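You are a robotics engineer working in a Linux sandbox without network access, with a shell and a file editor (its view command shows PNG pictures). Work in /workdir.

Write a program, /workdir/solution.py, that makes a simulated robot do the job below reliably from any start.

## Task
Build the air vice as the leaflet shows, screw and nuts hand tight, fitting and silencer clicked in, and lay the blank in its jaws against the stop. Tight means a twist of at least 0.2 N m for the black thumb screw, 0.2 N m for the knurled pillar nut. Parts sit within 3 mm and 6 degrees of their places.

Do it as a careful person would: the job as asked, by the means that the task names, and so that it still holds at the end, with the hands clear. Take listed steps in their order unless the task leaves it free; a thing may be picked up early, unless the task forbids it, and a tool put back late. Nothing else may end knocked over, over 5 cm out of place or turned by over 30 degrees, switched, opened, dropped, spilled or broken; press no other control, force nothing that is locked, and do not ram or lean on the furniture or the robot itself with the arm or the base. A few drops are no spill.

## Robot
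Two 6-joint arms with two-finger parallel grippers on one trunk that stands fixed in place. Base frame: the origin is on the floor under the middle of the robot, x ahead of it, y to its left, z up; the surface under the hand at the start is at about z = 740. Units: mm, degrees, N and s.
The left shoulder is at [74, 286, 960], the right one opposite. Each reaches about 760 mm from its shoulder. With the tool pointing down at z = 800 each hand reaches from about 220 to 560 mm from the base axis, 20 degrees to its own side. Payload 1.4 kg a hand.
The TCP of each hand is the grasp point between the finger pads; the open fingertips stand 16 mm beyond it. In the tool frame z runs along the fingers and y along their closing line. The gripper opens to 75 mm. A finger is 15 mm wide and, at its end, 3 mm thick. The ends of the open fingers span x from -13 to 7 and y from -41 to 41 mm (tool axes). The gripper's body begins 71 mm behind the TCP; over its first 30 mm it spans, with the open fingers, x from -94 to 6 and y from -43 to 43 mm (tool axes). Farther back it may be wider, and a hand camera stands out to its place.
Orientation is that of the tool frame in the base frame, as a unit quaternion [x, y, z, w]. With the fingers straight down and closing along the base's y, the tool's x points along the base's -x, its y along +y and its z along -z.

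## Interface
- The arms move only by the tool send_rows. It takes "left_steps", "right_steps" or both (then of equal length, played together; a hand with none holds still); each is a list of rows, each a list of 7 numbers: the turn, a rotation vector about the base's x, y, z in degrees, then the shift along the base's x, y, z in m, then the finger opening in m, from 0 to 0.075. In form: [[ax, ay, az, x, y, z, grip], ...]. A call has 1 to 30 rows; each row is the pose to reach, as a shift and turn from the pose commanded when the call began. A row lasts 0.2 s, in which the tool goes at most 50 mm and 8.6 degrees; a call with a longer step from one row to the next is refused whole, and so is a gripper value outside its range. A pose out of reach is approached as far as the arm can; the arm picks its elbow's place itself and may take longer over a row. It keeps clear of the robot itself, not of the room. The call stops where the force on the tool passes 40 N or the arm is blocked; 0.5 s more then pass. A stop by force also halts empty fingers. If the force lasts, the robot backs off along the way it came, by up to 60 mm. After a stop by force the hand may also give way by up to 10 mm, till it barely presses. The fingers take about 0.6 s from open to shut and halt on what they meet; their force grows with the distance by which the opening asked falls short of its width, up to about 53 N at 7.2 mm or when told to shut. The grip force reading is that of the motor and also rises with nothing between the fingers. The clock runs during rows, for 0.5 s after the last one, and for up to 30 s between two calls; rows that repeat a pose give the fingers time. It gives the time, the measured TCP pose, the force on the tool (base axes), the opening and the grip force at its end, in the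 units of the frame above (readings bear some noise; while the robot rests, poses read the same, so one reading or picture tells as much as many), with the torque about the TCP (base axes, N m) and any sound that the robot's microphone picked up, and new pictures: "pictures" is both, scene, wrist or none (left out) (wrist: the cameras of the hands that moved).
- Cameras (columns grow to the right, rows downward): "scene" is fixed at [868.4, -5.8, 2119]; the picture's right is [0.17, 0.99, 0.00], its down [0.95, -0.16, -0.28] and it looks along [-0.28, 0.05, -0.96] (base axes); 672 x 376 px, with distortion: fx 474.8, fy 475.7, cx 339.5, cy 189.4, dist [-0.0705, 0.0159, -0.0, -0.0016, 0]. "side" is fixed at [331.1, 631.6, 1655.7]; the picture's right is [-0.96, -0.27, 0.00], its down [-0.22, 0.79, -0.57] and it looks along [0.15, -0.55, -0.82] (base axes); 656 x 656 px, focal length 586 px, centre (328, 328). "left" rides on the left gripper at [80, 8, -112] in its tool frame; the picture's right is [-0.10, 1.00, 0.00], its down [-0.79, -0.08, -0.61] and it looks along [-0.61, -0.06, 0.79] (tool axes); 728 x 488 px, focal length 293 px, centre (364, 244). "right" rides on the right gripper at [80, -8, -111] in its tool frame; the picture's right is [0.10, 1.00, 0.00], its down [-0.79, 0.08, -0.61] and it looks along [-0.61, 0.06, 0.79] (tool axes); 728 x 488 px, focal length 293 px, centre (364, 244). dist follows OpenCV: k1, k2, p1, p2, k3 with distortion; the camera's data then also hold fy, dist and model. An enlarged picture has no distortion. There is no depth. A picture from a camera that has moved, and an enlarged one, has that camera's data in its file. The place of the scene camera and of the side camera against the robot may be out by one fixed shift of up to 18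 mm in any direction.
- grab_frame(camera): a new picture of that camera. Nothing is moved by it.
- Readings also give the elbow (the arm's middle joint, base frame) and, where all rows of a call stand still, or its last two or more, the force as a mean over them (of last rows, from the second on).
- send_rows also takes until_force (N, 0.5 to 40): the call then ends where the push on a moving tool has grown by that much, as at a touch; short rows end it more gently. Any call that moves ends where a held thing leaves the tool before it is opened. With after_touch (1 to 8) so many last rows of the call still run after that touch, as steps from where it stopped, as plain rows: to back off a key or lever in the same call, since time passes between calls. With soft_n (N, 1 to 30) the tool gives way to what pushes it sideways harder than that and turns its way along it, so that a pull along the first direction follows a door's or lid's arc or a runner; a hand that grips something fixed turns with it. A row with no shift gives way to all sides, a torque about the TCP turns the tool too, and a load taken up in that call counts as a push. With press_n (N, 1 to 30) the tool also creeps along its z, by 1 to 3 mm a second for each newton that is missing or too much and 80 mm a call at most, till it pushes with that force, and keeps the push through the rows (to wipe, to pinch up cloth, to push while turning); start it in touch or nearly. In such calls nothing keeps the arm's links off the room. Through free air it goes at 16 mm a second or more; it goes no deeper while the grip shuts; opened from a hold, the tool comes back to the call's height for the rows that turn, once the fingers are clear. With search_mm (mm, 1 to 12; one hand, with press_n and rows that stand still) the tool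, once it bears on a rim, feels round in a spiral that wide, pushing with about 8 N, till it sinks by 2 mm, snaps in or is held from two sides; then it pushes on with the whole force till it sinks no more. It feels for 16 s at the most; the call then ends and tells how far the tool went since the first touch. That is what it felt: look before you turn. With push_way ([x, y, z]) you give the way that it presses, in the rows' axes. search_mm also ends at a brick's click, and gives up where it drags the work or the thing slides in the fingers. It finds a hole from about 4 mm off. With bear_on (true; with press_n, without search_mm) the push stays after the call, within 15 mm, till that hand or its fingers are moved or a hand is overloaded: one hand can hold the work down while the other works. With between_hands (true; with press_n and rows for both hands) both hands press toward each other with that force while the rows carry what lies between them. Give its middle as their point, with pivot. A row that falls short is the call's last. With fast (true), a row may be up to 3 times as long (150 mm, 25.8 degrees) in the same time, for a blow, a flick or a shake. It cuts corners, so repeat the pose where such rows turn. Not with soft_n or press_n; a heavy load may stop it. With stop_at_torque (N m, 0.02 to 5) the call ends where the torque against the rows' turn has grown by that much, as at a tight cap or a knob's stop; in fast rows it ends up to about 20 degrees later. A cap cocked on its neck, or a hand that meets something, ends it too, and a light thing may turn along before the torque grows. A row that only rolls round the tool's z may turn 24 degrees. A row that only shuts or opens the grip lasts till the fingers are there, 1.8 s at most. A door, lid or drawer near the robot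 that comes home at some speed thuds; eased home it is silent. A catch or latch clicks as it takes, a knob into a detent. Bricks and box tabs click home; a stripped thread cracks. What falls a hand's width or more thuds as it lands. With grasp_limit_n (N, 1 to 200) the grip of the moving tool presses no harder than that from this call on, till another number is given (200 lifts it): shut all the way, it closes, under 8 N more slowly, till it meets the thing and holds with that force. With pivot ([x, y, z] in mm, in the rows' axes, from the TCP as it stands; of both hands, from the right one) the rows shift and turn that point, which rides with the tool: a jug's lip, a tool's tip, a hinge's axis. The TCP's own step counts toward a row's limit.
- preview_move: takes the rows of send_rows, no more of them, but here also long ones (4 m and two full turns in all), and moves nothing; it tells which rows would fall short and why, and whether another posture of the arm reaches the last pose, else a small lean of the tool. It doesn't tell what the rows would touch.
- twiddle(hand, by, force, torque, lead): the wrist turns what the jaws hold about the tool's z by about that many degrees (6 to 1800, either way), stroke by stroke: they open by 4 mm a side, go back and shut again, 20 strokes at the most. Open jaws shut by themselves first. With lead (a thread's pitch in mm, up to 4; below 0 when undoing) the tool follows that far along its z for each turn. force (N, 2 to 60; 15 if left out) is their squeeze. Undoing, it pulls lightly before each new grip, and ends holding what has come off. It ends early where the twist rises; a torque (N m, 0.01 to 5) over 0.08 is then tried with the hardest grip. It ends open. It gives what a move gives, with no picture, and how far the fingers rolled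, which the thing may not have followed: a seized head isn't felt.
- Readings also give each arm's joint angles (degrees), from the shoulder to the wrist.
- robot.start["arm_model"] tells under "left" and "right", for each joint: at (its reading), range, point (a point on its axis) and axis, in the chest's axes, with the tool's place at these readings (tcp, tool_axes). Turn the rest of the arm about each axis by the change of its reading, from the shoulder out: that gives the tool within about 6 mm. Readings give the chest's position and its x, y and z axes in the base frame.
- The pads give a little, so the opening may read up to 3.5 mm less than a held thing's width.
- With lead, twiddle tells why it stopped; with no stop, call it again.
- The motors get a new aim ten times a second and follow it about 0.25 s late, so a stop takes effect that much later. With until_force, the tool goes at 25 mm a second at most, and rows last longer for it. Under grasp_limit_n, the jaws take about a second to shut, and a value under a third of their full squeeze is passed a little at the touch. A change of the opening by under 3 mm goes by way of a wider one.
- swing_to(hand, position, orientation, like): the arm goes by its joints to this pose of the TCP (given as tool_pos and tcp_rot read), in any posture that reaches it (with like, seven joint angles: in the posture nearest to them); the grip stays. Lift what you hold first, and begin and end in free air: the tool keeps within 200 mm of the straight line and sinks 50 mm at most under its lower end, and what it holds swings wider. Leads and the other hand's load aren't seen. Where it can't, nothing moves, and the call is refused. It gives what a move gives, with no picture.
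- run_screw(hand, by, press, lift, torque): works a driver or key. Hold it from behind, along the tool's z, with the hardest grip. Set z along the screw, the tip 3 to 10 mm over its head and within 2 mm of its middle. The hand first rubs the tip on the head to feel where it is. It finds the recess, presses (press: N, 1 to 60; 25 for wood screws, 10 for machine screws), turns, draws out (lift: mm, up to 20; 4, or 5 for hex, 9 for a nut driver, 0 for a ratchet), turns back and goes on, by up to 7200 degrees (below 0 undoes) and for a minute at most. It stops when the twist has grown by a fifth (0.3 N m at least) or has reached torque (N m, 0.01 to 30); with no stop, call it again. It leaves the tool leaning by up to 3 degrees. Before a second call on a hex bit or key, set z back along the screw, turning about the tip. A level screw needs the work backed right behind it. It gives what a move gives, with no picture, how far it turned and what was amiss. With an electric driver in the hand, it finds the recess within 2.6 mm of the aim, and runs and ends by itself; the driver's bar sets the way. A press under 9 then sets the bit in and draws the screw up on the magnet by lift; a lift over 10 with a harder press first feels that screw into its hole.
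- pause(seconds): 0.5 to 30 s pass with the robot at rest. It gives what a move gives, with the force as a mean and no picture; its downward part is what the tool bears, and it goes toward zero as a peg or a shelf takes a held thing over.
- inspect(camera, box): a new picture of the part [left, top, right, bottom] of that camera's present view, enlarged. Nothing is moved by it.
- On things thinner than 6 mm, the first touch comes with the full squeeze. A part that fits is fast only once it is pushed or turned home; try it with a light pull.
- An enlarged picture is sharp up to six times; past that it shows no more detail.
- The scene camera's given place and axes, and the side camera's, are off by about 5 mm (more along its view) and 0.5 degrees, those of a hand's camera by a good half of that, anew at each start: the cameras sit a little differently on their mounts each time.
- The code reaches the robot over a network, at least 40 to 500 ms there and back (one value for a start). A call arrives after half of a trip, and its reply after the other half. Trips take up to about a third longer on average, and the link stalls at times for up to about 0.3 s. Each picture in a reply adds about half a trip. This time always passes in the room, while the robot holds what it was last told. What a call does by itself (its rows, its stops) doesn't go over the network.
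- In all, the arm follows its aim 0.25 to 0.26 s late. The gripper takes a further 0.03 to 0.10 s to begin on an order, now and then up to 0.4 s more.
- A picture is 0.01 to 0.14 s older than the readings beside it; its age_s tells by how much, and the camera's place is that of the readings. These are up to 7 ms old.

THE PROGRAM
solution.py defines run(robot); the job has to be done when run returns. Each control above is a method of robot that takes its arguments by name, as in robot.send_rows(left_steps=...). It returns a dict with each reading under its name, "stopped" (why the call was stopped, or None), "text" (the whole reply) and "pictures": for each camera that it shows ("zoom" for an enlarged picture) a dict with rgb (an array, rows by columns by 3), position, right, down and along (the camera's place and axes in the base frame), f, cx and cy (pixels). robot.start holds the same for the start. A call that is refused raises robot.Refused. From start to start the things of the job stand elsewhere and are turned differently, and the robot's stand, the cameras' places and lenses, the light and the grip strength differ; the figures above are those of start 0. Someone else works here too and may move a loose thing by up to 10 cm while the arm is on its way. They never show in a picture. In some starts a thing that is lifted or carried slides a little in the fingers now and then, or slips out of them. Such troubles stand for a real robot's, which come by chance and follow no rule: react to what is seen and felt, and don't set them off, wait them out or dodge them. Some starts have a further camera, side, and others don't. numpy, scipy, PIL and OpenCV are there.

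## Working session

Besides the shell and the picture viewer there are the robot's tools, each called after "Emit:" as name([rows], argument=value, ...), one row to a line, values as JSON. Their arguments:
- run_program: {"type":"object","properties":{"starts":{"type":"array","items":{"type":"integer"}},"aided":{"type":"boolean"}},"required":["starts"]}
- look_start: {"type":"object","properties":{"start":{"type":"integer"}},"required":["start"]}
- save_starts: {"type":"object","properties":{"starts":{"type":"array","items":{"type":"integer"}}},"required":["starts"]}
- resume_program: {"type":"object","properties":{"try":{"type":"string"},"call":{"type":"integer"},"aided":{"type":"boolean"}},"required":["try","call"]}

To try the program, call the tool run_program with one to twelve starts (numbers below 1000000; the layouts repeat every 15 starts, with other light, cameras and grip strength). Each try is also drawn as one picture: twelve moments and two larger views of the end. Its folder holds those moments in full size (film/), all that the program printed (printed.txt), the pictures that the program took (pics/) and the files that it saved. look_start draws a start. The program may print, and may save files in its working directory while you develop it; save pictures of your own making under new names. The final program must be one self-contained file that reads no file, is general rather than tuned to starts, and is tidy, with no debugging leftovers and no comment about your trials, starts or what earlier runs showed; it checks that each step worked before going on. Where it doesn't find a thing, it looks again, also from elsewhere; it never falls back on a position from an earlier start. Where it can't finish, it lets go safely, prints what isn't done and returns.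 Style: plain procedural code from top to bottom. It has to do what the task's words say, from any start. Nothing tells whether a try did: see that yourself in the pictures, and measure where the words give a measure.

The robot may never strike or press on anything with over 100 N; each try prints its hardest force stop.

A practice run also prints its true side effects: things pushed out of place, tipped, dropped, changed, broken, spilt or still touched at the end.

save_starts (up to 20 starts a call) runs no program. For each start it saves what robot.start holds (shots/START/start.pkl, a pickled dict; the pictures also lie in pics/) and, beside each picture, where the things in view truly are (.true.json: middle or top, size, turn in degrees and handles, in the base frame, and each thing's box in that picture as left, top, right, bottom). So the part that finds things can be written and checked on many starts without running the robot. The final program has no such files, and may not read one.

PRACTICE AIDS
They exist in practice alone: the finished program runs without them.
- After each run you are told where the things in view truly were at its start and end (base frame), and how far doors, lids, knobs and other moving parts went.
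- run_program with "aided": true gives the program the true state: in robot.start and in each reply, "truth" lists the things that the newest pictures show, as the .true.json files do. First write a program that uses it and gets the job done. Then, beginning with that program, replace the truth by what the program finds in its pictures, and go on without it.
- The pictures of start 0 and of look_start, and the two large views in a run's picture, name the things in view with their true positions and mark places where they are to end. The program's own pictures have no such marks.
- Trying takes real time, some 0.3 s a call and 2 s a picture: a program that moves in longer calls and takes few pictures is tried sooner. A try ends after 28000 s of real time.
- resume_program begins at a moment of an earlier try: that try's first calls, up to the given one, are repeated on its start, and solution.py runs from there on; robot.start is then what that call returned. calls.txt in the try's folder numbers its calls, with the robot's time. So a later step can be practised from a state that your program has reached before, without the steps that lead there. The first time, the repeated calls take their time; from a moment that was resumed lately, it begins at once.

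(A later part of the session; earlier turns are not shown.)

```bash
cd /workdir/dev; cat s9_work.py
```

```text
# ---------------------------------------------------------------- taking and putting

WEIGHTS = dict(fixed=2.0, slider=1.5, cylinder=3.0, blank=2.0, keeper=1.0, soft=0.6, screw=0.4, nut=0.4)  # N
SWAYS = dict(screw=11, pin=3, dowel=3)  # degrees by which they may lean in the rack's holes
CLICKING, THREADED = ("silencer", "fitting"), ("screw", "nut")


def forget(world, thing):
    world.things[:] = [other for other in world.things if other is not thing]


def loose_parts(world):
    return [thing for thing in world.things if thing["kind"] in PINCHES and not thing.get("home")]


def set_grip(world, arm, *openings):
    drive(world, arm, [joint_angles(arm, arm.sent)[0]] * len(openings), np.array(openings, float))


def look_closely(world, arm, thing, stray=10, skew=12):
    """Corrects the hand's height and the place of a resting thing, which may be some mm and degrees off. Gives its motion."""
    kind, thing["suspect"] = thing["kind"], True
    height = (0.7 if kind in ROUND else 2) + 2 * stretch(arm.angles)
    tip, sway = (0.4, SWAYS.get(kind, 0.4)) if abs(thing["T"][2, 2]) > 0.9998 else (4, 9)
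    view = hand_view(world, arm, around(thing, 2.5 * stray))
    result = locate(thing, [view], solids(world, thing), spread((3.5, 3.5, height), (tip, tip, 2)),
                    spread((stray, stray, height + 4), (sway, sway, skew)), middle(thing))
    trace("closely", kind, result["support"], result["count"], pose_twist(result["X"], middle(thing)) * DEG)
    trace_view("closely", view, moved([thing], result["X"]), solids(world, thing))
    if result["support"] < min(0.56, thing.get("clear", 1) - 0.04):
        raise Trouble("the %s is not where it was" % kind)
    level, before = pose(p=-UP * pose_twist(result["X"], middle(thing))[2]), thing["T"]
    arm.local, thing["T"] = level @ arm.local, nearest_alike(kind, level @ result["X"] @ before, before)
    return thing["T"] @ inv(before)


def step_aside(world, arm, T, thing):
    """The least free shift of the tool pose T that shows a thing to the hand's camera, if it is hidden from there."""
    corners = apply(thing["T"], SHAPES[thing["kind"]]["corners"])
    upper, others = corners[corners[:, 2] > middle(thing)[2]], [other for other in world.things if other is not thing]
    eye, heights = (T @ arm.camera)[:3, 3], widened(height_map(world), 5)
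    if hidden(upper, eye, others).mean() > 0.6:
        for shift in sorted(np.mgrid[-60:61:20, -60:61:20, 20:61:20].reshape(3, -1).T, key=np.linalg.norm):
            way = np.array([shifted(T, shift * (share, share, 1) - 20 * UP) for share in (0.3, 0.6, 1)])
            free = lift_needed(heights, way, hand_points(0, OPEN)).max() < 0 and readings_for(arm, way)[1].min() > 3
            if free and not hidden(upper, eye + shift * (0.75, 0.75, 1), others).any():
                return shift
    return np.zeros(3)


def pick_up(world, pick):
    """Takes a thing up. Tells whether it has, or has found it so far off that the grasp must be chosen anew."""
    arm, thing, points = pick.arm, pick.thing, hand_points(pick.width, pick.opening)
    use(world, arm)
    arm.failures.append(pick.T)
    heights = widened(height_map(world), 12)
    height = np.clip(lift_needed(heights, pick.T, points[points[:, 2] > 10]), 5, 35) + 12
    hover = shifted(pick.T, (height + 20) * UP)
    aside = step_aside(world, arm, hover, thing)
    hover, height = shifted(hover, aside), height + aside[2]
    if aside.any():
        trace("aside", aside)
    travel(world, arm, hover, OPEN if lift_needed(heights, hover, hand_points(OPEN, OPEN)) < -5 else pick.opening)
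    goal = look_closely(world, arm, thing) @ pick.T
    if np.linalg.norm((goal - pick.T) * (60, 60, 60, 1)) > 16:
        arm.failures.pop()
        return False
    rolls = thing["kind"] in ROUND and abs(thing["T"][2, 2]) < 0.5
    goal = shifted(goal, UP * (np.clip(lift_needed(height_map(world, thing) + 1.5, goal, points), 0, 4) - 2 * rolls))
    down = reaching(arm, [shifted(goal, UP * z) for z in np.arange(height, 12, -7)])
    alight(world, arm, goal, [*straight(arm, shifted(goal, UP * height), 20), *down], pick.opening, free=False)
    if (hand(arm) - goal)[2, 3] > 5:
        raise Trouble("the fingers have landed on something beside the %s" % thing["kind"])
    set_grip(world, arm, pick.width + 1, 0, 0)
    trace("gripped", arm.opening, pose_twist(inv(goal) @ hand(arm), PAD) * DEG)
    if arm.opening < pick.width - 4:
        set_grip(world, arm, pick.opening)
        raise Trouble("the fingers missed the %s" % thing["kind"])
    forget(world, thing)
    arm.held, thing["in_hand"] = thing, inv(hand(arm)) @ thing["T"]
    thing["in_hand"][1, 3] = (inv(goal) @ thing["T"])[1, 3]
    if pick.rough and arm.opening < pick.width + 3:
        square = nearest_alike(thing["kind"], inv(pick.G), thing["in_hand"]) @ inv(thing["in_hand"])
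        thing["in_hand"] = about(square[:3, :3], PAD) @ thing["in_hand"]
    arm.load = np.r_[UP * WEIGHTS.get(thing["kind"], 0.2), 0, 0, 0]
    glide(world, arm, shifted(hand(arm), 20 * UP), 7)
    arm.failures.pop()
    return True


def sight_held(world, arm, target):
    """Measures how the held thing sits in the hand, and both against the vice if it is to go there."""
    thing, others = arm.held, solids(world, arm.held)
    views = [hand_view(world, arm, np.vstack([around(thing, 8), apply(target.T, UP * target.entry)]))]
    if target.final:
        before = world.base["T"]
        views.append(find_vice(world, arm, views[0]))
        target.T = world.base["T"] @ inv(before) @ target.T
        others = solids(world, thing)
    elif target.entry:
        rack = of_kind(world.things, "rack")
        result = search(rack, [hand_view(world, arm), views[0]], solids(world, *rack), spread((3, 3, 1), (0.3, 0.3, 0.7)), target.T[:3, 3], 6)
        trace("rack", result["support"], result["count"], pose_twist(result["X"], target.T[:3, 3]) * DEG)
        if result["support"] > 0.5:
            arm.local = inv(result["X"]) @ arm.local
            views[0]["T"], others = hand(arm) @ arm.camera, solids(world, thing)
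    T = hand(arm)
    result = locate(thing, views, others, spread((2.5, 0.8, 2.5), (1.5, 4, 1.5), T[:3, :3]),
                    spread((6, 2, 6), (6, 15, 15), T[:3, :3]), apply(T, PAD))
    trace("held", thing["kind"], result["support"], result["count"], pose_twist(inv(T) @ result["X"] @ T, PAD) * DEG)
    for view in views:
        trace_view("held", view, moved([thing], result["X"]) + vice(world), hand_shapes(arm))
    if result["support"] < 0.52:
        raise Trouble("the %s is not to be seen in the hand" % thing["kind"])
    thing["T"] = result["X"] @ thing["T"]
    thing.update(in_hand=inv(T) @ thing["T"], suspect=False)


def hand_for(arm, T):
    """The tool pose that puts the held thing at T."""
    return T @ inv(arm.held["in_hand"])


def nearest_alike(kind, T, near):
    """Of the poses that look like T, the one nearest to another."""
    if kind in ROUND:
        T = min((T @ S for S in symmetries(kind)[::36]), key=lambda A: -A[:3, 2] @ near[:3, 2])
        return pose(turn_onto(near[:3, 2], T[:3, 2]) @ near[:3, :3], T[:3, 3])
    return max(T @ symmetries(kind), key=lambda A: np.trace(A[:3, :3].T @ near[:3, :3]))


def choose_site(world, arm, sites, width):
    """The best site for the held thing, turned to the best of its symmetries."""
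    kind, maps, best = arm.held["kind"], clearance_maps(world, None), None
    for final in (True, False):
        some = [s for s in sites if s.final == final]
        if some:
            alike = np.array([s.T for s in some])[:, None] @ symmetries(kind)
            costs, levels = pose_costs(arm, maps, hand_for(arm, alike), width, some[0].give + 2)
            costs = costs * (1 + final) + [[s.cost] for s in some]
            i = np.unravel_index(costs.argmin(), costs.shape)
            if best is None or costs[i] < best.cost:
                best = SimpleNamespace(**dict(vars(some[i[0]]), T=alike[i], cost=costs[i], gap=CLEARANCES[levels[i]][0]))
    if best is None or best.cost >= NEVER:
        raise Trouble("there is no room to put the %s down" % kind)
    trace("site", best.final, best.cost, best.T[:3, 3].round(), "gap", best.gap)
    return best


def height_over(arm, goal):
    """How far the tool truly is above goal."""
    return (hand(arm) - goal)[2, 3] + FLEX * max(arm.force[2] + arm.load[2], 0)


def bear_down(world, arm, goal, push, rock=0.0):
    """Goes down toward goal with a push (N), rocking the held thing by some degrees."""
    drop, foot = (hand(arm) - goal)[2, 3], apply(goal, arm.held["in_hand"][:3, 3] if arm.held else PAD)
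    shares = np.linspace(0, 1, 13 if rock else int(abs(drop) / 4) + 3)[1:]
    swings = np.radians(rock) * np.sin(np.pi * shares) * np.array([np.cos(12 * shares), np.sin(12 * shares), 0 * shares])
    poses = [shifted(about(rot(swing), foot) @ goal, UP * drop * (1 - share) ** 2) for share, swing in zip(shares, swings.T)]
    path = reaching(arm, poses)
    end = at_rest(arm, path[-1]) + strain(arm, path[-1], np.r_[-push * UP, 0, 0, 0])
    with contextlib.suppress(Blocked):
        drive(world, arm, along(arm, path, push) + [end])
    trace("  bear", push, rock, (hand(arm) - goal)[:3, 3].round(1), arm.force)


def lower(world, arm, goal, entry):
    """Lowers the held thing from the mouth of its seat, `entry` above goal. Gives how far above goal it ends."""
    height, stalls = height_over(arm, goal), 0
    while height > 1 and not world.clicked and stalls < (1 if height > entry - 1 else 3):
        stride = 5 if height > entry - 3 or stalls else 14
        bear_down(world, arm, shifted(goal, UP * max(height - stride, -1)), 1 + 2 * stalls, 1.5 * stalls)
        before, height = height, height_over(arm, goal)
        stalls = 0 if height < before - 2 else stalls + 1
        trace("  height", height, "of", entry)
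    return height


def let_go(world, arm, opening):
    """Takes the strain off the held thing, unless that might unclip it, opens the fingers and draws the hand up."""
    thing, T = arm.held, hand(arm)
    T = shifted(T, UP * height_over(arm, T))
    angles = readings_for(arm, T)[0]
    laden = at_rest(arm, angles)
    arm.held, arm.load, thing["T"] = None, np.zeros(6), T @ thing["in_hand"]
    world.things.append(thing)
    if world.clicked:
        set_grip(world, arm, opening, opening)
    else:
        drive(world, arm, [laden] + [at_rest(arm, angles)] * 3, np.array([0, 0, opening, opening]))
    glide(world, arm, shifted(T, UP * 40), 9)


def in_plain_view(world, arm, T):
    """The tool pose T, raised until nothing hides the held thing from the hand's camera."""
    for raised in (shifted(T, UP * rise) for rise in range(0, 33, 8)):
        corners = apply(raised @ arm.held["in_hand"], SHAPES[arm.held["kind"]]["corners"])
        if hidden(corners - 2 * UP, (raised @ arm.camera)[:3, 3], world.things).mean() < 0.15:
            break
    return raised


def put_down(world, arm, target, width):
    """Sets the held thing in its site, feeling for it in a widening spiral, and lets go."""
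    thing, opening = arm.held, min(width + 2 * target.gap, OPEN)
    against, clicks = world.base["T"][:3, :3] @ target.against, target.final and thing["kind"] in CLICKING
    drift, world.clicked = np.zeros(3), False
    for attempt in range(20):
        hover = in_plain_view(world, arm, shifted(hand_for(arm, target.T), UP * (target.entry + 10) - against * 6))
        if attempt == 0:
            travel(world, arm, hover)
        elif attempt % 4 == 0:
            alight(world, arm, hover, straight(arm, shifted(hover, against * 6), 8))
        if attempt % 4 == 0:
            sight_held(world, arm, target)
            target.T = nearest_alike(thing["kind"], target.T, thing["T"])
        goal = hand_for(arm, target.T)
        early = 0 if clicks else max(lift_needed(widened(height_map(world), 2) + 1.5, goal, hand_points(width, opening)), 0)
        entry, spiral = max(target.entry - early, 0), rz(137.5 * attempt)[:, 0] * 0.45 * np.sqrt(attempt)
        goal = shifted(goal, spiral + UP * early + against * target.press)
        out = straight(arm, shifted(goal, UP * entry), 8) if height_over(arm, goal) < entry - 4 else ()
        alight(world, arm, shifted(goal, UP * (entry - 2) - drift), out, free=False, start=UP * 10 - against * 4)
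        miss = (hand(arm) - goal)[:3, 3] * (1, 1, 0)
        drift += 0.4 * (miss - against * (miss @ against)).clip(-2, 2)
        trace("peck", attempt, (inv(world.base["T"]) @ (hand(arm) @ thing["in_hand"] - target.T))[:3, 3].round(1), "early", early)
        if entry < 3:
            placed = not target.final or np.linalg.norm(miss + spiral) < 1.2 + attempt / 5
        else:
            placed = np.linalg.norm(miss) < 5 and lower(world, arm, goal, entry) < min(3.5, entry - 2.5)
        if placed or world.clicked:
            break
    else:
        raise Trouble("the %s does not go into its place" % thing["kind"])
    if not target.entry and height_over(arm, goal) < -1:
        bear_down(world, arm, shifted(goal, -5 * UP), 0)
    for push in (4, 8, 12) if clicks else ():
        if not world.clicked:
            bear_down(world, arm, goal, push, 1)
    let_go(world, arm, opening)
    thing["T"] = settled(thing["kind"], target.T) if thing["kind"] in ROUND and not target.entry else target.T


def nearer_shoulder(world, thing):
    return min((arm.shoulder for arm in world.arms), key=lambda shoulder: np.linalg.norm(shoulder - middle(thing)))


def lies_far(world, thing):
    return thing["kind"] not in ROUND and np.linalg.norm(middle(thing) - nearer_shoulder(world, thing)) > 670


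def clear_way(world, thing):
    """Puts aside the loose parts that stand between a far thing and the nearer shoulder. Tells whether there were any."""
    shoulder = nearer_shoulder(world, thing)
    way, cleared = unit((shoulder - middle(thing)) * (1, 1, 0)), False

    def in_way(point, margin):
        return 0 < (point - middle(thing)) @ way < 200 + margin and abs(np.cross(point - middle(thing), way)[2]) < 60 + margin

    for other in sorted(loose_parts(world), key=lambda other: np.linalg.norm(shoulder - middle(other))):
        if other is not thing and in_way(middle(other), SHAPES[other["kind"]]["radius"]):
            sites = [s for s in stopovers(world, other, False) if not in_way(s.T[:3, 3], SHAPES[other["kind"]]["radius"] + 30)]
            if sites:
                pick = plan(world, other, min(sites, key=lambda s: abs(np.linalg.norm(shoulder - s.T[:3, 3]) - 450)))
                if pick.total < NEVER and pick_up(world, pick):
                    put_down(world, pick.arm, choose_site(world, pick.arm, sites, pick.width), pick.width)
                    cleared = True
    return cleared


def nudges(world, thing, maps):
    """The free shifts of a thing, best first: how hard it is to pinch afterwards, the inward normal of the side to push, the shift."""
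    corners, centre = apply(thing["T"], SHAPES[thing["kind"]]["corners"]), middle(thing)
    blocked = (maps[3] > corners[:, 2].min() + 4) | (footprint(world.table) == 0)
< truncated lines 277-369 >
...+ 25, 0) / 4
        costs += 20 * np.maximum(stretch(readings_for(arm, pose(p=UP * 35) @ poses)[0]) - 1.8, 0)
        for limit in np.geomspace(0.5, 20, 14):
            for first, last in np.flatnonzero(np.diff(np.r_[0, costs < limit, 0])).reshape(-1, 2):
                merit = (last - first - 1) / (limit + 4) / (1 + tilt / 60)
                if best is None or merit > best[0]:
                    best = merit, arm, poses[first:last], width + 2 * CLEARANCES[levels[first:last].min()][0]
    return best[1:]


def arc(arm, poses, first, last):
    """The readings on the way through the poses from one index to another, which need not be whole."""
    joints = reaching(arm, poses).T
    elbow = np.interp(np.linspace(first, last, 9), range(len(poses)), joints[2])
    steps = first + eased(max(abs(last - first) / 3.2, np.abs(np.diff(elbow)).sum() / 3))[1:] * (last - first)
    return np.transpose([np.interp(steps, range(len(poses)), joint) for joint in joints])


def stroke(world, arm, poses, first, last, grip, push=0.0):
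    """Grips a head and turns it from one index of the poses to another. Tells whether the hand has kept to its way."""
    path = arc(arm, poses, first, last)
    try:
        drive(world, arm, [joint_angles(arm, arm.sent)[0]] * (grip != arm.grip) + along(arm, [*path, path[-1]], push), grip)
    except Trouble:
        return False
    trace("  turned" if grip else "    twist", (last - first) * 5, arm.moment[2], (hand(arm) - hand(arm, path[-1]))[:3, 3].round(1), arm.opening, arm.force)
    return np.linalg.norm((hand(arm) - hand(arm, path[-1]))[:3, 3]) < 8


def swing_back(world, arm, poses, first, last):
    """Takes the open hand over a head from one index of the poses to another. Tells whether it has come down freely there."""
    rise = reaching(arm, [shifted(hand(arm), UP * z) for z in (4, 10)]) if (hand(arm) - poses[first])[2, 3] < 10 else []
    alight(world, arm, poses[last], [*rise, *arc(arm, pose(p=UP * 14) @ poses, first, last)], free=False)
    landed = np.linalg.norm((hand(arm) - poses[last])[:3, 3]) < 6
    if landed:
        note_miss(arm, reaching(arm, [poses[last]])[0])
    return landed


def twist_tight(world, arm, poses, at):
    """Turns a head on with a firm grip, in steps that shorten as the torque grows. Tells whether it is tight."""
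    torques, steady, last = [0, 0], True, min(at + 24, len(poses) - 1)
    while at < last and steady and np.mean(torques[-2:]) < TIGHT:
        step = min(np.clip((TIGHT + 0.05 - torques[-1]) / 0.14, 0.5, 3), last - at)
        steady, at = stroke(world, arm, poses, at, at + step, 0), at + step
        torques.append(min(arm.moment[2], TIGHT + 0.1))
    return steady and np.mean(torques[-2:]) >= TIGHT


def tighten(world, thing, seated):
    """Runs a screw or nut down its thread to the height `seated` with a light grip, and twists it tight with a firm one."""
    width, left = PINCHES[thing["kind"]][0][2], max(thing.setdefault("left", THREAD), 0)
    thing["T"] = pose(p=(*thing["T"][:2, 3], seated))
    arm, poses, opening = best_stroke(world, thing)
    trace("stroke", arm.name, len(poses) * 5 - 5, "tilt", 180 - lean(poses[0]), opening, left)
    poses, thing["T"] = inv(thing["T"]) @ poses, shifted(thing["T"], UP * left)
    use(world, arm)
    last, advance = len(poses) - 1, PITCH * 5 / 360
    steady, free, tight, hitches = False, True, False, 0
    while not tight and left > -THREAD and hitches < 8:
        if not steady:
            at = last // 2
            travel(world, arm, shifted(thing["T"] @ poses[at], UP * 30), opening)
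            find_vice(world, arm)
        light = free and left > 0.3
        first = 0 if light else max(last // 2 - 12, 0)
        steady = swing_back(world, arm, thing["T"] @ poses, at, first)
        if steady:
            if light:
                end = min(last, round((left - 0.15) / advance))
                steady = stroke(world, arm, thing["T"] @ poses, 0, end, width - 2.5, 1.5 * (left > THREAD - PITCH))
            else:
                tight = twist_tight(world, arm, thing["T"] @ poses, first)
            free = arm.moment[2] < 0.17
            at = np.linalg.norm((thing["T"] @ poses - hand(arm))[:, :3, :3], axis=(1, 2)).argmin()
            thing["left"] = left = left - (at - first) * advance
            thing["T"][2, 3] = seated + max(left, 0)
            set_grip(world, arm, opening)
        hitches += not (steady and free and at > first + 3)
        trace("  left", left, steady and free)
    glide(world, arm, shifted(hand(arm), UP * 40), 9)
    if not tight:
        raise Trouble("the %s does not come tight" % thing["kind"])
    return arm


# ---------------------------------------------------------------- the job

NAMES = dict(dowel="dowel", fixed="fixed jaw", screw="thumb screw", slider="sliding jaw", keeper="keeper strip",
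             cylinder="air cylinder", nut="pillar nut", soft="soft jaw", guard="rod guard", silencer="silencer",
             fitting="fitting", pin="stop pin", blank="blank")
# How far the parts that nothing centres may be from their places, along the base's axes.
PLAY = dict(slider=(1.0, 1.6), guard=(1.7, 1.8), blank=(2.0, 1.5))


def find_group(world, group):
    """Finds the vice or the rack anew in the view from above. Tells whether it is found."""
    for mm, turn in [(4, 0)] + [(45, turn) for turn in sorted(range(-60, 61, 2), key=abs)]:
        centre, prior = middle(group[0]), spread((mm, mm, 0.01), (0.01, 0.01, 1))
        result = search(moved(group, about(rz(turn), centre)), [world.top], solids(world, *group), prior, centre, 4)
        if result["support"] > 0.55:
            trace("group", group[0]["kind"], result["support"], turn, pose_twist(result["X"], centre) * DEG)
            for thing in group:
                thing["T"] = result["X"] @ about(rz(turn), centre) @ thing["T"]
            return True
    return False


def look_again(world):
    """Clears the arms away and finds the vice, the rack and the loose things anew."""
    for arm in world.arms:
        park(world, arm)
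    world.top = overview(world, "scene", world.area, 4)
    if not find_group(world, vice(world)):
        raise Trouble("the vice is not to be found")
    for rack in of_kind(world.things, "rack"):
        find_group(world, [rack] + [thing for thing in world.things if thing["kind"] in KINDS and 0 not in levels([rack], thing["kind"], thing["T"])])
    for thing in [thing for thing in world.things if thing["kind"] in KINDS and not thing.get("home")]:
        result = fit([thing], [world.top], solids(world, thing), spread((2, 2, 0.3), (0.3, 0.3, 2)), middle(thing), 4)
        if result["support"] > 0.65:
            thing["T"] = result["X"] @ thing["T"]
        else:
            trace("gone", thing["kind"], result["support"], middle(thing).round())
            forget(world, thing)
    find_parts(world, world.top)
    trace_view("again", world.top, world.things)
    for thing in [thing for thing in world.things if thing.get("suspect")]:
        forget(world, thing)
        seen = examine(world, middle(thing), missing(world))
        if seen["clear"] > FAINT:
            world.things.append(seen)
        else:
            world.ghosts.append(thing)
            find_parts(world, world.top)
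    seek(world)


def sits_home(world, arms, thing, place):
    """Looks whether the thing sits at that place of the base, and notes where it is.

    It looks from where the given arms are and, while in doubt, from two other sides. For a part with play the clearest view decides.
    """
    kind, clearest, amiss = thing["kind"], 0, NEVER
    allowed, thing["home"] = np.array([*PLAY.get(kind, (1.6, 1.6)), 2.3]), "left" in thing
    for arm in itertools.chain(arms, viewpoints(world, middle(thing))):
        views = [hand_view(world, arm, around(thing, 15))]
        views.append(find_vice(world, arm, views[0]))
        base = world.base["T"]
        due = dict(thing, T=nearest_alike(kind, base @ place, thing["T"]))
        result = locate(due, views, solids(world, thing), spread(allowed * (0.6, 0.6, 1.3), 1.5, base[:3, :3]),
                        spread((4, 4, 12), 8, base[:3, :3]), middle(due))
        off = pose_twist(inv(base) @ result["X"] @ base, apply(inv(base), middle(due)))
        clearness = result["count"] * result["support"] ** 4
        trace("HOME?", kind, result["support"], result["count"], off * DEG)
        trace_view("home", views[0], moved([due], result["X"]), solids(world, thing))
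        if result["support"] > FAINT and (clearness > clearest or kind not in PLAY):
            depths = np.outer(np.linspace(-0.015, 0.015, 7) * (kind in ROUND), middle(due) - views[0]["T"][:3, 3]) @ base[:3, :3]
            turned = np.degrees(np.linalg.norm(off[3:5] if kind in ROUND else off[3:]))
            amiss = max(turned / 4.5, (np.abs(off[:3] + depths + 0.8 * UP) / allowed).max(1).min())
            thing["T"], clearest = due["T"] if amiss < 1 and kind in ROUND else result["X"] @ due["T"], clearness
            if amiss < 1 and (clearness > 90 or kind not in PLAY) or amiss > 2.5 and result["support"] > 0.75:
                break
    if not clearest:
        forget(world, thing)
        raise Trouble("the %s is not to be seen at its place" % kind)
    if amiss < 1:
        thing.update(home=True, doubt=0.4, suspect=False)
    return amiss < 1


def free_hands(world):
    """Puts what the hands still hold on the table, in any pose if need be."""
    for arm in world.arms:
        if arm.held and arm.opening < 3:
            arm.held, arm.load = None, np.zeros(6)
        if arm.held:
            with contextlib.suppress(Trouble):
                put_down(world, arm, choose_site(world, arm, stopovers(world, arm.held, True), arm.opening), arm.opening)
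        if arm.held:
            spot = min(free_spots(world, None, 45), key=lambda spot: abs(np.linalg.norm(spot - arm.shoulder) - 470))
            T = pose(rz(bearing(arm, spot)) @ ry(-10) @ DOWN, spot)
            lowest = min(apply(T @ arm.held["in_hand"], SHAPES[arm.held["kind"]]["corners"])[:, 2].min() - TABLE, -17)
            travel(world, arm, shifted(T, UP * (10 - lowest)))
            bear_down(world, arm, shifted(T, -UP * lowest), 0)
            let_go(world, arm, OPEN)
        if arm.grip < arm.opening - 1:
            set_grip(world, arm, arm.opening + 8)


def get_hold(world, place, things):
    """Takes up the part of these that is handiest for that place, nudging it nearer where need be. Gives the grasp."""
    goal, kind = SimpleNamespace(**dict(vars(place), T=world.base["T"] @ place.T)), things[0]["kind"]
    for attempt in range(10):
        pick = min((plan(world, thing, goal) for thing in things), key=lambda pick: pick.total)
        things, beyond = [pick.thing], pick.total >= NEVER
        if (beyond or lies_far(world, pick.thing) and pick.cost > 6 + attempt) and nudge(world, pick.thing, beyond):
            continue
        if beyond:
            forget(world, pick.thing)
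            world.ghosts.append(pick.thing)
            break
        if pick_up(world, pick):
            return pick
    raise Trouble("the %s is out of reach" % kind)


def bring(world, place, things):
    """Takes one of these parts to its place, by way of others where need be. Gives the arm and the part."""
    for _ in range(8):
        pick = get_hold(world, place, things)
        things, target = [pick.thing], choose_site(world, pick.arm, pick.sites, pick.width)
        put_down(world, pick.arm, target, pick.width)
        if target.final:
            return pick.arm, pick.thing
    raise Trouble("no way is found to take the %s to its place" % things[0]["kind"])


def fetch_far_parts(world):
    """Brings the parts that lie far behind the base to the near side of the table, before the vice bars the way."""
    for kind, place in STEPS:
        barred = widened(footprint(around(world.base, 0)), 20)
        far = [thing for thing in of_kind(loose_parts(world), kind)
               if lies_far(world, thing) and barred[cells(np.linspace(middle(thing), nearer_shoulder(world, thing)))].any()]
        if far:
            pick = get_hold(world, place, far)
            sites = [s for s in pick.sites if not s.final] or stopovers(world, pick.thing, False)
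            put_down(world, pick.arm, choose_site(world, pick.arm, sites, pick.width), pick.width)


def set_part(world, kind, place):
    """Gets a part of that kind to sit at its place, unless one already does, and gives it."""
    due = dict(kind=kind, T=world.base["T"] @ place.T)
    there = [thing for thing in of_kind(world.things, kind) if np.linalg.norm((middle(thing) - middle(due))[:2]) < 20]
    arms, loose = [], of_kind(loose_parts(world), kind)
    if not there and not loose:
        there = [due]
        world.things.append(due)
    for _ in range(4):
        for thing in there:
            if thing.get("home") or sits_home(world, arms, thing, place.T) and (thing.get("clicked") or kind not in CLICKING):
                return thing
            thing["home"] = False
        arm, thing = bring(world, place, there or loose)
        arms, there, thing["clicked"] = [arm], [thing], world.clicked
    raise Trouble("the %s does not sit right" % kind)


def fit_part(world, kind, place):
    """Does one step of the leaflet, going on from a new look where something goes wrong. Tells whether it is done."""
    seated = shifted(place.T, -UP * THREAD)
    for attempt in range(9):
        try:
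            if attempt:
                free_hands(world)
                look_again(world)
            if kind == "fixed" and attempt < 5:
                fetch_far_parts(world)
            thing = set_part(world, kind, place)
            if kind in THREADED:
                arm = tighten(world, thing, TABLE + seated[2, 3])
                if thing["left"] > 0.8 and not sits_home(world, [arm], thing, seated):
                    raise Trouble("the %s has come tight before it is down on its seat" % kind)
            trace("DONE", kind)
            return True
        except Trouble as trouble:
            trace("TROUBLE", trouble)
            print("While fitting the %s: %s." % (NAMES[kind], trouble))
    return False


def run(robot):
    world = SimpleNamespace(robot=robot, arms=[make_arm("left", 1), make_arm("right", -1)], things=[], ghosts=[],
                            barren=[], cameras={}, grasps={}, clicked=False)
    steps = list(STEPS)
    try:
        wake(world)
        while steps and fit_part(world, *steps[0]):
            del steps[0]
    except (Trouble, robot.Refused) as trouble:
        print("Stopped: %s." % trouble)
    try:
        free_hands(world)
        for arm in world.arms:
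            park(world, arm)
    except (Trouble, robot.Refused) as trouble:
        print("The hands are not clear: %s." % trouble)
    print("Not done: " + ", ".join(NAMES[kind] for kind, _ in steps) if steps else "The vice is built and the blank is in its jaws.")
```

```bash
cd /workdir/dev; sed -n 274,372p s9_work.py
```

```text
    """The free shifts of a thing, best first: how hard it is to pinch afterwards, the inward normal of the side to push, the shift."""
    corners, centre = apply(thing["T"], SHAPES[thing["kind"]]["corners"]), middle(thing)
    blocked = (maps[3] > corners[:, 2].min() + 4) | (footprint(world.table) == 0)
    turn = cv2.minAreaRect(np.float32(corners[:, :2]))[2]
    moves = [(abs(slant) / 10, rz(turn + side)[:, 0], rz(turn + side + slant)[:, 0] * length)
             for side in range(0, 360, 90) for slant in (0, -30, 30) for length in (12, 25, 45)]
    moves = [(fee, normal, move) for fee, normal, move in moves
             if not (blocked & footprint(np.vstack([corners + unit(move) * 8, corners + move]))).any()]
    if not moves:
        return []
    ends = [shifted(about(rz(skew), centre) @ thing["T"], move) for _, _, move in moves for skew in (0, -20, 20, 40)]
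    later = grasp_costs(world, maps, thing["kind"], ends, grasps(thing["kind"]), 4.0).min((0, 2)).reshape(-1, 4) + (0, 4, 4, 8)
    return sorted(((fee + min(*costs, 15) + min(np.linalg.norm(centre + move - arm.shoulder) for arm in world.arms) / 2, normal, move)
                   for costs, (fee, normal, move) in zip(later, moves)), key=lambda choice: choice[0])


def touching(turns, normal, depth):
    """Tool poses in which the shut fingers end at the height 0 and just touch, over the origin, a side that is `depth` high."""
    z = np.arange(16.0, -40, -1)
    x0, thickness = (np.interp(-z, -FINGER[:, 0], FINGER[:, i]) for i in (1, 2))
    edges = np.vstack([np.c_[x, y, z] for x in (x0, np.full_like(z, 6.5)) for y in (thickness, -thickness)])
    poses = []
    for R in turns:
        points = edges @ R.T
        points = points[points[:, 2] < points[:, 2].min() + depth]
        poses.append(pose(R, -np.r_[np.average(points[:, :2], 0, np.exp(points @ normal)), points[:, 2].min()]))
    return np.array(poses)


def best_nudge(world, thing):
    """The cost, the arm, the tool pose beside a thing and the shift from there that push it to an easier place."""
    maps, beside = clearance_maps(world, thing), clearance_maps(world, None)
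    corners, centre, best = apply(thing["T"], SHAPES[thing["kind"]]["corners"]), middle(thing), (NEVER, None, None, None)
    foot, top = corners[:, 2].min(), corners[:, 2].max()
    for (later, normal, move), arm, z in itertools.product(nudges(world, thing, maps), world.arms, {foot + 3, top - 7, top - 4}):
        fee = later + (z - foot) / 8 + 10 / (top - z)
        if fee > best[0]:
            continue
        tips = touching([rz(bearing(arm, centre) + turn) @ ry(-tilt) @ DOWN @ rz(roll) for turn in range(-30, 31, 15)
                         for tilt in (20, 35, *range(45, 71, 5)) for roll in range(-90, 91, 15)], normal, top - z)
        for gap in (0, 5, 11):
            start = centre - unit(move) * (gap + ((centre - corners) @ normal).max() / (unit(move) @ normal))
            poses, shift = pose(p=(*start[:2], z)) @ tips, move + unit(move) * gap
            costs = np.max([pose_costs(arm, maps if share else beside, pose(p=shift * share) @ poses, 0, 2.0)[0]
                            for share in np.linspace(0, 1, 5)], axis=0) + retry_costs(arm, poses) + fee
            costs += 25 * np.maximum(stretch(readings_for(arm, poses)[0]) - 2.25, 0)
            if costs.min() < best[0]:
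                best = costs.min(), arm, poses[costs.argmin()], shift
    return best


def nudge(world, thing, needed):
    """Pushes a thing to where it is easier to pinch, and farther away only if that is needed. Tells whether anything is moved."""
    cleared = clear_way(world, thing)
    cost, arm, T, shift = best_nudge(world, thing)
    if cost >= NEVER or not needed and shift @ (arm.shoulder - middle(thing)) < 0:
        return cleared
    trace("nudge", thing["kind"], arm.name, cost - np.linalg.norm(middle(thing) - arm.shoulder) / 2, shift.round(), readings_for(arm, T)[0].round(), 180 - lean(T), (apply(T, (0, 0, 16)) - middle(thing)).round())
    use(world, arm)
    arm.failures.append(T)
    travel(world, arm, shifted(T, UP * (np.ptp(around(thing, 0)[:, 2]) + 20)), 0)
    aim = T = look_closely(world, arm, thing) @ T
    descend(world, arm, T)
    before, push = middle(thing), 3 * max(-unit(shift) @ T[:3, 2], 0) ** 2 * (apply(T, PAD)[2] < TABLE + 28)
    for _ in range(2):
        short = (shift - (hand(arm) - T)[:3, 3]) @ unit(shift)
        if short > 5:
            aim = shifted(aim, unit(shift) * (short if aim is T else min(short, 20)))
            path = straight(arm, aim, 6)
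            drive(world, arm, along(arm, [arm.angles, *path, path[-1]], push))
            trace("nudged", (hand(arm) - T)[:3, 3], arm.force)
    thing["T"] = shifted(thing["T"], (hand(arm) - T)[:3, 3] * (0.7, 0.7, 0))
    drive(world, arm, [at_rest(arm, arm.angles)])
    glide(world, arm, shifted(hand(arm), UP * 50), 8)
    look_closely(world, arm, thing, 14, 25)
    if np.linalg.norm(middle(thing) - before) > 6:
        arm.failures.pop()
    return True


# ---------------------------------------------------------------- screwing

THREAD, PITCH = 7.5, 1.25
TIGHT = 0.4  # N m; it leaves room for the joints' friction in the reading


def best_stroke(world, thing):
    """The arm, the tool poses and the opening of the longest easy stroke about the thing's head, clockwise."""
    point, _, width, _, _ = PINCHES[thing["kind"]][0]
    maps, head, best = clearance_maps(world, thing), apply(thing["T"], point), None
    body = np.array([point for point in hand_points(width, width + 18) if point[2] < -40])
    for arm, tilt in itertools.product(world.arms, range(0, 56, 5)):
        turns = [rz(bearing(arm, head) + turn) @ ry(-tilt) @ DOWN for turn in range(110, -111, -5)]
        poses = np.array([pose(R, head - R @ PAD * 0.6) for R in turns])
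        costs, levels = pose_costs(arm, maps, poses, width, 2.0)
        costs += np.maximum(lift_needed(maps[-1], poses, body) + 25, 0) / 4
        costs += 20 * np.maximum(stretch(readings_for(arm, pose(p=UP * 35) @ poses)[0]) - 1.8, 0)
        for limit in np.geomspace(0.5, 20, 14):
            for first, last in np.flatnonzero(np.diff(np.r_[0, costs < limit, 0])).reshape(-1, 2):
```

```bash
cd /workdir/dev; cat s7_look.py
```

```text
# ---------------------------------------------------------------- looking

DIM, FAINT, PLAIN = 0.5, 0.58, 0.7  # shares of a thing's edges that a picture bears out


def hand_shapes(arm):
    T, (swing, shoulder, elbow) = hand(arm), arm.angles[:3]
    upper = pose(rz(swing), arm.shoulder + arm.error[:3]) @ pose(ry(shoulder), (OFFSET, 0, 0))
    return [dict(kind="finger", T=T @ pose(p=(0, arm.opening / 2, 0)), grown=1.0),
            dict(kind="thumb", T=T @ pose(p=(0, -arm.opening / 2, 0)), grown=1.0), dict(kind="palm", T=T),
            dict(kind="limb", T=upper), dict(kind="limb", T=upper @ pose(ry(elbow - CROOK), UP * UPPER_ARM))]


def solids(world, *without):
    """Everything that can hide something else."""
    found = list(world.things)
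    for arm in world.arms:
        found += hand_shapes(arm) if not arm.parked else []
        if arm.held:
            arm.held["T"] = hand(arm) @ arm.held["in_hand"]
            found.append(arm.held)
    return [solid for solid in found if not any(solid is other for other in without)]


def pixels_in(picture, view, points):
    """Where points show in a camera's whole picture, distortion and all."""
    offsets = project(view, points)[0] - view["c"]
    k1, k2 = picture["dist"][:2] if picture.get("dist") is not None else (0, 0)
    r2 = np.minimum(np.square(offsets / view["f"]).sum(1, keepdims=True), 1.5)
    return view["c"] + offsets * (1 + k1 * r2 + k2 * r2 ** 2)


def enlarged(world, camera, size, centre, zoom):
    half = size / zoom / 2
    centre = np.clip(centre, half, size - half)
    box = np.rint(np.r_[centre - half, centre + half]).astype(int).tolist()
    return world.robot.inspect(camera=camera, box=box)["pictures"]["zoom"]


def camera_view(world, camera, T, points=None, most=6.0):
    """A new view from a camera at pose T, enlarged to the points if there are any."""
    if points is None:
        picture = world.robot.grab_frame(camera=camera)["pictures"][camera]
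    else:
        picture = world.robot.start["pictures"][camera]
        whole = dict(make_view(picture), T=T)
        at = pixels_in(picture, whole, points).clip(0, whole["size"])
        zoom = np.clip((whole["size"] / (np.ptp(at, axis=0) + 1)).min(), 1.2, most)
        picture = enlarged(world, camera, whole["size"], (at.min(0) + at.max(0)) / 2, zoom)
    return dict(make_view(picture), T=T)


def hand_view(world, arm, points=None):
    return camera_view(world, arm.name, hand(arm) @ arm.camera, points, 2.6)


def around(thing, margin):
    """The corners of a box around a thing."""
    corners = apply(thing["T"], SHAPES[thing["kind"]]["corners"])
    return np.array(list(itertools.product(*zip(corners.min(0) - margin, corners.max(0) + margin))))


def mount_camera(world, arm):
    """Finds how the hand camera sits on the hand, from how it sees the open fingers."""
    view = make_view(world.robot.start["pictures"][arm.name], inv(tool_pose(arm, arm.angles)[0]))
    fingers = [dict(kind=kind, T=pose(p=(0, side * OPEN / 2, 0))) for kind, side in (("finger", 1), ("thumb", -1))]
    result = search(fingers, [view], [], spread(3, 0.3), view["T"][:3, 3], 12, 0)
    arm.camera = inv(result["X"]) @ view["T"] if result["support"] > 0.5 else view["T"]


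def vice(world):
    return [world.base] + [thing for thing in world.things if thing.get("home")]


def follow_vice(world):
    """Notes how the vice has slid on the table, from a new view of the scene camera, which it gives."""
    view = camera_view(world, "scene", world.cameras["scene"], around(world.base, 25))
    parts = vice(world)
    result = search(parts, [view], solids(world, *parts), spread((4, 4, 0.01), (0.01, 0.01, 1)), middle(world.base), 4)
    trace("vice", result["support"], result["count"], pose_twist(result["X"], middle(world.base)) * DEG)
    if result["support"] < 0.45 - 20 / (result["count"] + 1):
        raise Trouble("the vice is not where it was")
    for thing in parts if result["support"] * result["count"] > 120 else ():
        thing["T"] = result["X"] @ thing["T"]
    return view


def take_bearings(world, arm, views):
    """Corrects the arm's error, and the views, by where they show the vice. Tells whether they do."""
    arm.local, before = np.eye(4), hand(arm)
    T, J = hand(arm), tool_pose(arm, arm.angles)[1]
    H = np.c_[np.eye(6, 3), J, J @ sag(arm.angles)]
    noise = spread(0.7, 0.15) * max(stretch(arm.angles), 1) ** 3 + 0.15 ** 2 * np.outer(J[:, 0], J[:, 0])
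    prior = H @ arm.doubt @ H.T + 4 * noise
    for view in views:
        view["T"] = T @ arm.camera
    tries = 48 if np.trace(prior[3:, 3:]) > np.radians(1.5) ** 2 else 4
    result = search(vice(world), views, solids(world, *vice(world)), prior, T[:3, 3], tries)
    seen = result["support"] > 0.5 and result["count"] > 60
    if seen:
        twist = pose_twist(inv(result["X"]), T[:3, 3])
        gain = arm.doubt @ H.T @ np.linalg.inv(H @ arm.doubt @ H.T + noise + np.linalg.pinv(result["known"]))
        arm.error = arm.error + gain @ twist
        arm.doubt = 1.03 * (arm.doubt - gain @ H @ arm.doubt)
    arm.local = (inv(result["X"]) @ T if seen else before) @ inv(hand(arm))
    for view in views:
        view["T"] = hand(arm) @ arm.camera
    trace("bearings", arm.name, result["support"], result["count"], pose_twist(inv(result["X"]), T[:3, 3]) * DEG, arm.error)
    return seen


def find_vice(world, arm, *views):
    """Notes where the vice is and where the hand is against it. Gives the scene camera's view of it."""
    view = follow_vice(world)
    if not take_bearings(world, arm, [hand_view(world, arm), *views]):
        raise Trouble("the %s hand's camera does not find the vice" % arm.name)
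    return view


def use(world, arm):
    for other in world.arms:
        if other is not arm:
            park(world, other)


def outlooks(world, arm, centre, distances, spots):
    """Tool poses in free air from which the hand camera has centre at one of the spots of its picture."""
    poses = []
    for turn, tilt, distance, spot in itertools.product(range(-90, 91, 30), (-30, -10, 10, 35), distances, spots):
        R = rz(bearing(arm, centre) + turn) @ ry(-tilt) @ DOWN
        poses.append(pose(R, centre - R @ apply(arm.camera, distance * unit(np.r_[spot, 1]))))
    poses = np.array(poses)
    clear = lift_needed(widened(height_map(world), 30), poses, hand_points(OPEN, OPEN)) < -35
    return poses[clear & (readings_for(arm, poses)[1] > 8)]


def calibrate(world, arm):
    """Measures the arm's error by looking at the base from the postures that tell most about it."""
    use(world, arm)
    centre, seen = middle(world.base), 0
    poses = outlooks(world, arm, centre, (260, 340, 420), ((0, 0), (-0.4, 0), (0.4, 0), (0, -0.4), (0, 0.4)))
    choices = [(T, np.c_[np.eye(6, 3), tool_pose(arm, angles)[1], np.zeros(6)] / max(stretch(angles), 1) ** 1.5)
               for T, angles in zip(poses, reaching(arm, poses))]
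    for _ in range(min(10, len(choices))):
        gains = [np.linalg.det(H @ arm.doubt @ H.T + spread(1, 0.2)) for _, H in choices]
        near = [np.linalg.norm(T[:3, 3] - centre) for T, _ in choices]
        travel(world, arm, choices.pop(np.argmax(gains / np.power(near, 2)) if seen else np.argmin(near))[0])
        seen += take_bearings(world, arm, [hand_view(world, arm, around(world.base, 10 if seen > 2 else 50))])
        if seen == 5:
            return
    raise Trouble("the %s hand's camera does not find the base" % arm.name)


def viewpoints(world, centre, distances=(210, 260, 330, 420)):
    """Takes a hand camera close to a point, from one side and then from another. Yields its arm at each."""
    arm = min(world.arms, key=lambda arm: abs(np.linalg.norm(centre - arm.shoulder) - 450) + 40 * arm.parked)
    use(world, arm)
    poses = outlooks(world, arm, centre, distances, ((0, -0.45), (0, 0)))
    eyes = (poses @ arm.camera)[:, :3, 3] - centre
    costs = np.linalg.norm(eyes, axis=1) / 300 - np.minimum(unit(eyes)[:, 2], 0.92)
    for _ in poses[:2]:
        travel(world, arm, poses[costs.argmin()], OPEN)
        yield arm
        costs = costs + 3 * np.maximum(unit(eyes) @ unit(eyes[costs.argmin()]), 0.72)


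def clash(thing, other):
    """The share of a thing that would lie in the solid of another."""
    model = SHAPES[thing["kind"]]
    body = apply(thing["T"], np.vstack([0.6 * piece + 0.4 * centre for piece, centre in zip(model["pieces"], model["centres"])]))
    within, local = inside(body, other, -1), apply(inv(other["T"]), body)
    for x, y, _, radius in SHAPES[other["kind"]]["holes"]:
        within &= np.linalg.norm(local[:, :2] - (x, y), axis=1) > radius + 1
    return within.mean()


def discount(view, thing, things):
    """Weakens a known thing's edges in the view's coarse maps."""
    X = search([thing], [view], things, spread(2, 0.5), middle(thing), 1)["X"]
    weights = np.ones(edge_maps(view, 2).shape[1:], np.float32)
    for pixel in project(view, apply(X, visible_edges(view, [thing], things, 4.0, 9999)[0]))[0] / 4:
        cv2.circle(weights, np.rint(pixel).astype(int), 3, 0.2, -1)
    edge_maps(view, 2)[:] = edge_maps(view, 2) * weights


def attitudes(kind, leaning):
    """The poses, but for a turn about the vertical, in which a thing may lie, or else lean on something."""
    if kind in ROUND:
        return [resting(kind, ry(tilt)) for tilt in range(0, 181, 15)]
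    if leaning:
        return [resting(kind, ry(tilt) @ axes.T) for axes in CLOSING.values() for tilt in range(0, 360, 18) if tilt % 90]
    return rests(kind)


def identify(views, things, kinds, centre, leaning=False):
    """The thing of those kinds that the views show best near centre, in whatever pose, besides the known things."""
    views = [dict(view, cache={}) for view in views]
    grid, guesses = np.mgrid[-24:25:1.5, -24:25:1.5, -21:22:3].reshape(3, -1).T + centre, []
    for thing in things:
        if np.linalg.norm(middle(thing) - centre) < SHAPES[thing["kind"]]["radius"] + 40:
            grid = grid[~inside(grid, thing, -1) | (grid[:, 2] == grid[:, 2].max())]
            for view in views:
                discount(view, thing, things)
    shifts = [np.rint((project(view, grid)[0] - project(view, centre)[0]) / 4 + 45).clip(0, 90).astype(int) for view in views]
    for kind in kinds:
        for rest in attitudes(kind, leaning):
            for turn in range(0, 360, 360 if kind in ROUND and abs(rest[2, 2]) > 0.99 else 12):
                thing = dict(kind=kind, T=pose(rz(turn)) @ rest)
                scores = -1.0 * (grid[:, 2] < TABLE + middle(thing)[2] - 6)
                thing["T"] = shifted(thing["T"], centre - middle(thing))
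                for view, shift in zip(views, shifts):
                    match = edge_scores(view, *visible_edges(view, [thing], [], 6.0, 80)[:2], 2, 45)
                    scores += (0.2 * match + cv2.dilate(match, np.ones((5, 5))))[shift[:, 1], shift[:, 0]]
                guesses.append((scores.max(), dict(thing, T=shifted(thing["T"], grid[scores.argmax()] - centre))))
    found = []
    for score, thing in sorted(guesses, key=lambda guess: -guess[0])[:14]:
        slips = [search([thing], [view], things, spread(2.5, 0.01), middle(thing), 1)["X"] for view in views]
        agreeing = [dict(view, T=inv(X) @ view["T"]) for view, X in zip(views, slips)]
        thing["T"] = fit([thing], agreeing, things, spread(3, 8), middle(thing), 2.5, most=200)["X"] @ thing["T"]
        fits = [fit([thing], [view], things, spread(1.5, 1), middle(thing), 1.5, most=200) for view in agreeing]
        thing["T"] = shifted(thing["T"], np.mean([pose_twist(X, middle(thing))[:3] for X in slips], axis=0))
        whole = [len(visible_edges(view, [thing], [], most=200)[0]) for view in views]
        clear = np.mean([f["support"] * min(1, f["count"] / max(0.5 * count, 60)) for f, count in zip(fits, whole)])
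        found.append(dict(thing, clear=clear - 0.03 * leaning - 0.6 * sum(clash(thing, other) for other in things), doubt=1.5))
    return max(found, key=lambda thing: thing["clear"])


def examine(world, centre, kinds):
    """Looks closely at a place. Gives the thing of those kinds that shows best there."""
    box = centre + (30 + max(SHAPES[kind]["radius"] for kind in kinds)) * np.vstack([np.eye(3), -np.eye(3)])
    views = [hand_view(world, arm, box) for arm in viewpoints(world, centre)]
    if not views:
        return dict(clear=0)
    thing, blocks = identify(views, world.things, kinds, centre), [kind for kind in kinds if kind not in ROUND]
    if thing["clear"] < PLAIN and len(blocks) == 1:
        trace("flat", thing["kind"], thing["clear"])
        thing = max(thing, identify(views, world.things, blocks, centre, True), key=lambda thing: thing["clear"])
    trace("examine", kinds, centre.round(), thing["kind"], thing["clear"], middle(thing).round(), lean(thing["T"]))
    for view in views:
        trace_view("examine", view, [thing], world.things)
    axis, ray, floors = thing["T"][:3, 2], sum(unit(view["T"][:3, 3] - centre) for view in views), (0, RACK_TOP)
    if abs(axis[2]) > 0.996:
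        thing["T"] = about(turn_onto(axis, UP * np.sign(axis[2])), middle(thing)) @ thing["T"]
        floors = levels(world.things, thing["kind"], thing["T"])
    gap = min((around(thing, 0)[0, 2] - TABLE - floor for floor in floors), key=abs)
    return dict(thing, T=shifted(thing["T"], -ray / ray[2] * gap * (abs(gap) < 6)))


def missing(world):
    return [kind for kind, number in KINDS.items() if len(of_kind(world.things, kind)) < number]


def complete(world):
    return not set(missing(world)) - {"spacer"}


def look_around(world):
    """Goes over the table with the hand cameras while parts are missing, for those that the scene camera can't see."""
    x0, x1, y0, y1 = world.area
    for y, x in itertools.product(np.linspace(y0, y1, 9)[1::2], np.linspace(x0, x1, 5)[1::2]):
        arm = None if complete(world) else next(viewpoints(world, np.array([x, y, TABLE]), (400, 470)), None)
        if arm:
            area = (max(x - 190, x0), x + 190, y - 250, y + 250)
            top = overhead([hand_view(world, arm, np.array(list(itertools.product(area[:2], area[2:], [TABLE]))))], area)
            table_top(top)
            find_parts(world, top)
            trace_view("around", top, world.things)


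def seek(world):
    """Examines the odd spots of the view from above while parts are missing, those last that have shown little before.

    A faint sighting counts only when no other spot shows that part better, and a dim one only as a last resort.
    """
    heights, unsure = widened(height_map(world), 6).clip(TABLE, TABLE + 60), []
    tops = [(pixel, heights[cells(on_level(world.top, pixel, TABLE + 25))]) for pixel in odd_spots(world.top, world.things, world.table)]
    spots = [on_level(world.top, pixel, max(top + 5, TABLE + 18)) for pixel, top in tops]
    visits = [sum(np.linalg.norm(spot - other) < 15 for other in world.barren) for spot in spots]
    for i in np.argsort(visits, kind="stable"):
        if not complete(world):
            thing = examine(world, spots[i], missing(world))
            if thing["clear"] > (DIM if visits[i] else FAINT):
                (world.things if thing["clear"] > PLAIN else unsure).append(thing)
            if thing["clear"] < FAINT:
                world.barren.append(spots[i])
    for least in (FAINT, DIM):
        for thing in sorted(unsure, key=lambda thing: -thing["clear"]):
            if thing["clear"] > least and thing["kind"] in missing(world) and sum(clash(thing, other) for other in world.things) < 0.3:
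                world.things.append(thing)
        if least == FAINT:
            look_around(world)


def overview(world, camera, area, zoom):
    """A view from above on area (x0, x1, y0, y1), joined from enlarged pictures of a fixed camera."""
    picture = world.robot.grab_frame(camera=camera)["pictures"][camera]
    whole = make_view(picture)
    whole["T"] = world.cameras.setdefault(camera, whole["T"])
    spots = np.array(list(itertools.product(np.arange(*area[:2], 15), np.arange(*area[2:], 15), [TABLE + 10])))
    at = pixels_in(picture, whole, spots)
    at, tile, views = at[(at > 0).all(1) & (at < whole["size"]).all(1)], whole["size"] / zoom * 0.94, [whole]
    for v in np.arange(at[:, 1].min(initial=9999), at[:, 1].max(initial=0), tile[1]):
        row = at[np.abs(at[:, 1] - v - tile[1] / 2) <= tile[1] / 2 + 1, 0]
        for u in np.arange(row.min(), row.max() + 0.1, tile[0]):
            views.append(dict(make_view(enlarged(world, camera, whole["size"], (u, v) + tile / 2, zoom)), T=whole["T"]))
    top = overhead(views, area)
    table_top(top)
    return top


def find_parts(world, top):
    """Adds the standing parts that a view from above shows and that aren't known yet."""
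    for rounds, least in ((False, 0.95), (True, 1.1)):
        find(top, world.things, {kind: n for kind, n in KINDS.items() if (kind in ROUND) == rounds}, least, world.ghosts)


def survey(world):
    """Finds the table, the things on it and the beam that bears the arms, with the scene camera."""
    whole = make_view(world.robot.grab_frame(camera="scene")["pictures"]["scene"])
    world.table = table_top(overhead([whole], (100, 1100, -950, 950), 1.0))
    low, high = world.table.min(0), world.table.max(0)
    world.area = (low[0] - 25, low[0] + 540, max(low[1], -760), min(high[1], 760))
    world.top = top = overview(world, "scene", world.area, 4)
    find(top, world.things, dict(base=1), 0.6)
    if not world.things:
        raise Trouble("the base is not to be seen")
    world.base = base = world.things[0]
    base["T"] = fit([base], [top], [], spread(20, (0.01, 0.01, 1)), middle(base), 4)["X"] @ base["T"]
    top["T"], world.cameras["scene"] = (shifted(T, UP * (TABLE - base["T"][2, 3])) for T in (top["T"], world.cameras["scene"]))
    base.update(T=pose(rz(heading(base["T"])), (*base["T"][:2, 3], TABLE)), doubt=0)
    beam = [dict(kind="beam", T=np.eye(4))]
    result = search(beam, [dict(whole, T=world.cameras["scene"])], [], spread((14, 14, 2.5), 0.5), middle(beam[0]), 12, 0)
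    world.things += moved(beam, result["X"]) if result["support"] > 0.45 else beam
    find(top, world.things, dict(leaflet=1, rack=1), 0.5)
    find_parts(world, top)
    trace_view("survey", top, world.things)


def wake(world):
    """Clears the arms from the table, finds the things on it and calibrates the arms."""
    take(world, world.robot.start)
    for arm in world.arms:
        mount_camera(world, arm)
    for arm in world.arms:
        swing_aside(world, arm)
    survey(world)
    left, right = world.arms
    calibrate(world, right)
    left.error[:3], left.doubt[:3, :3] = right.error[:3], right.doubt[:3, :3] + np.eye(3) * 9
    calibrate(world, left)
    seek(world)
```

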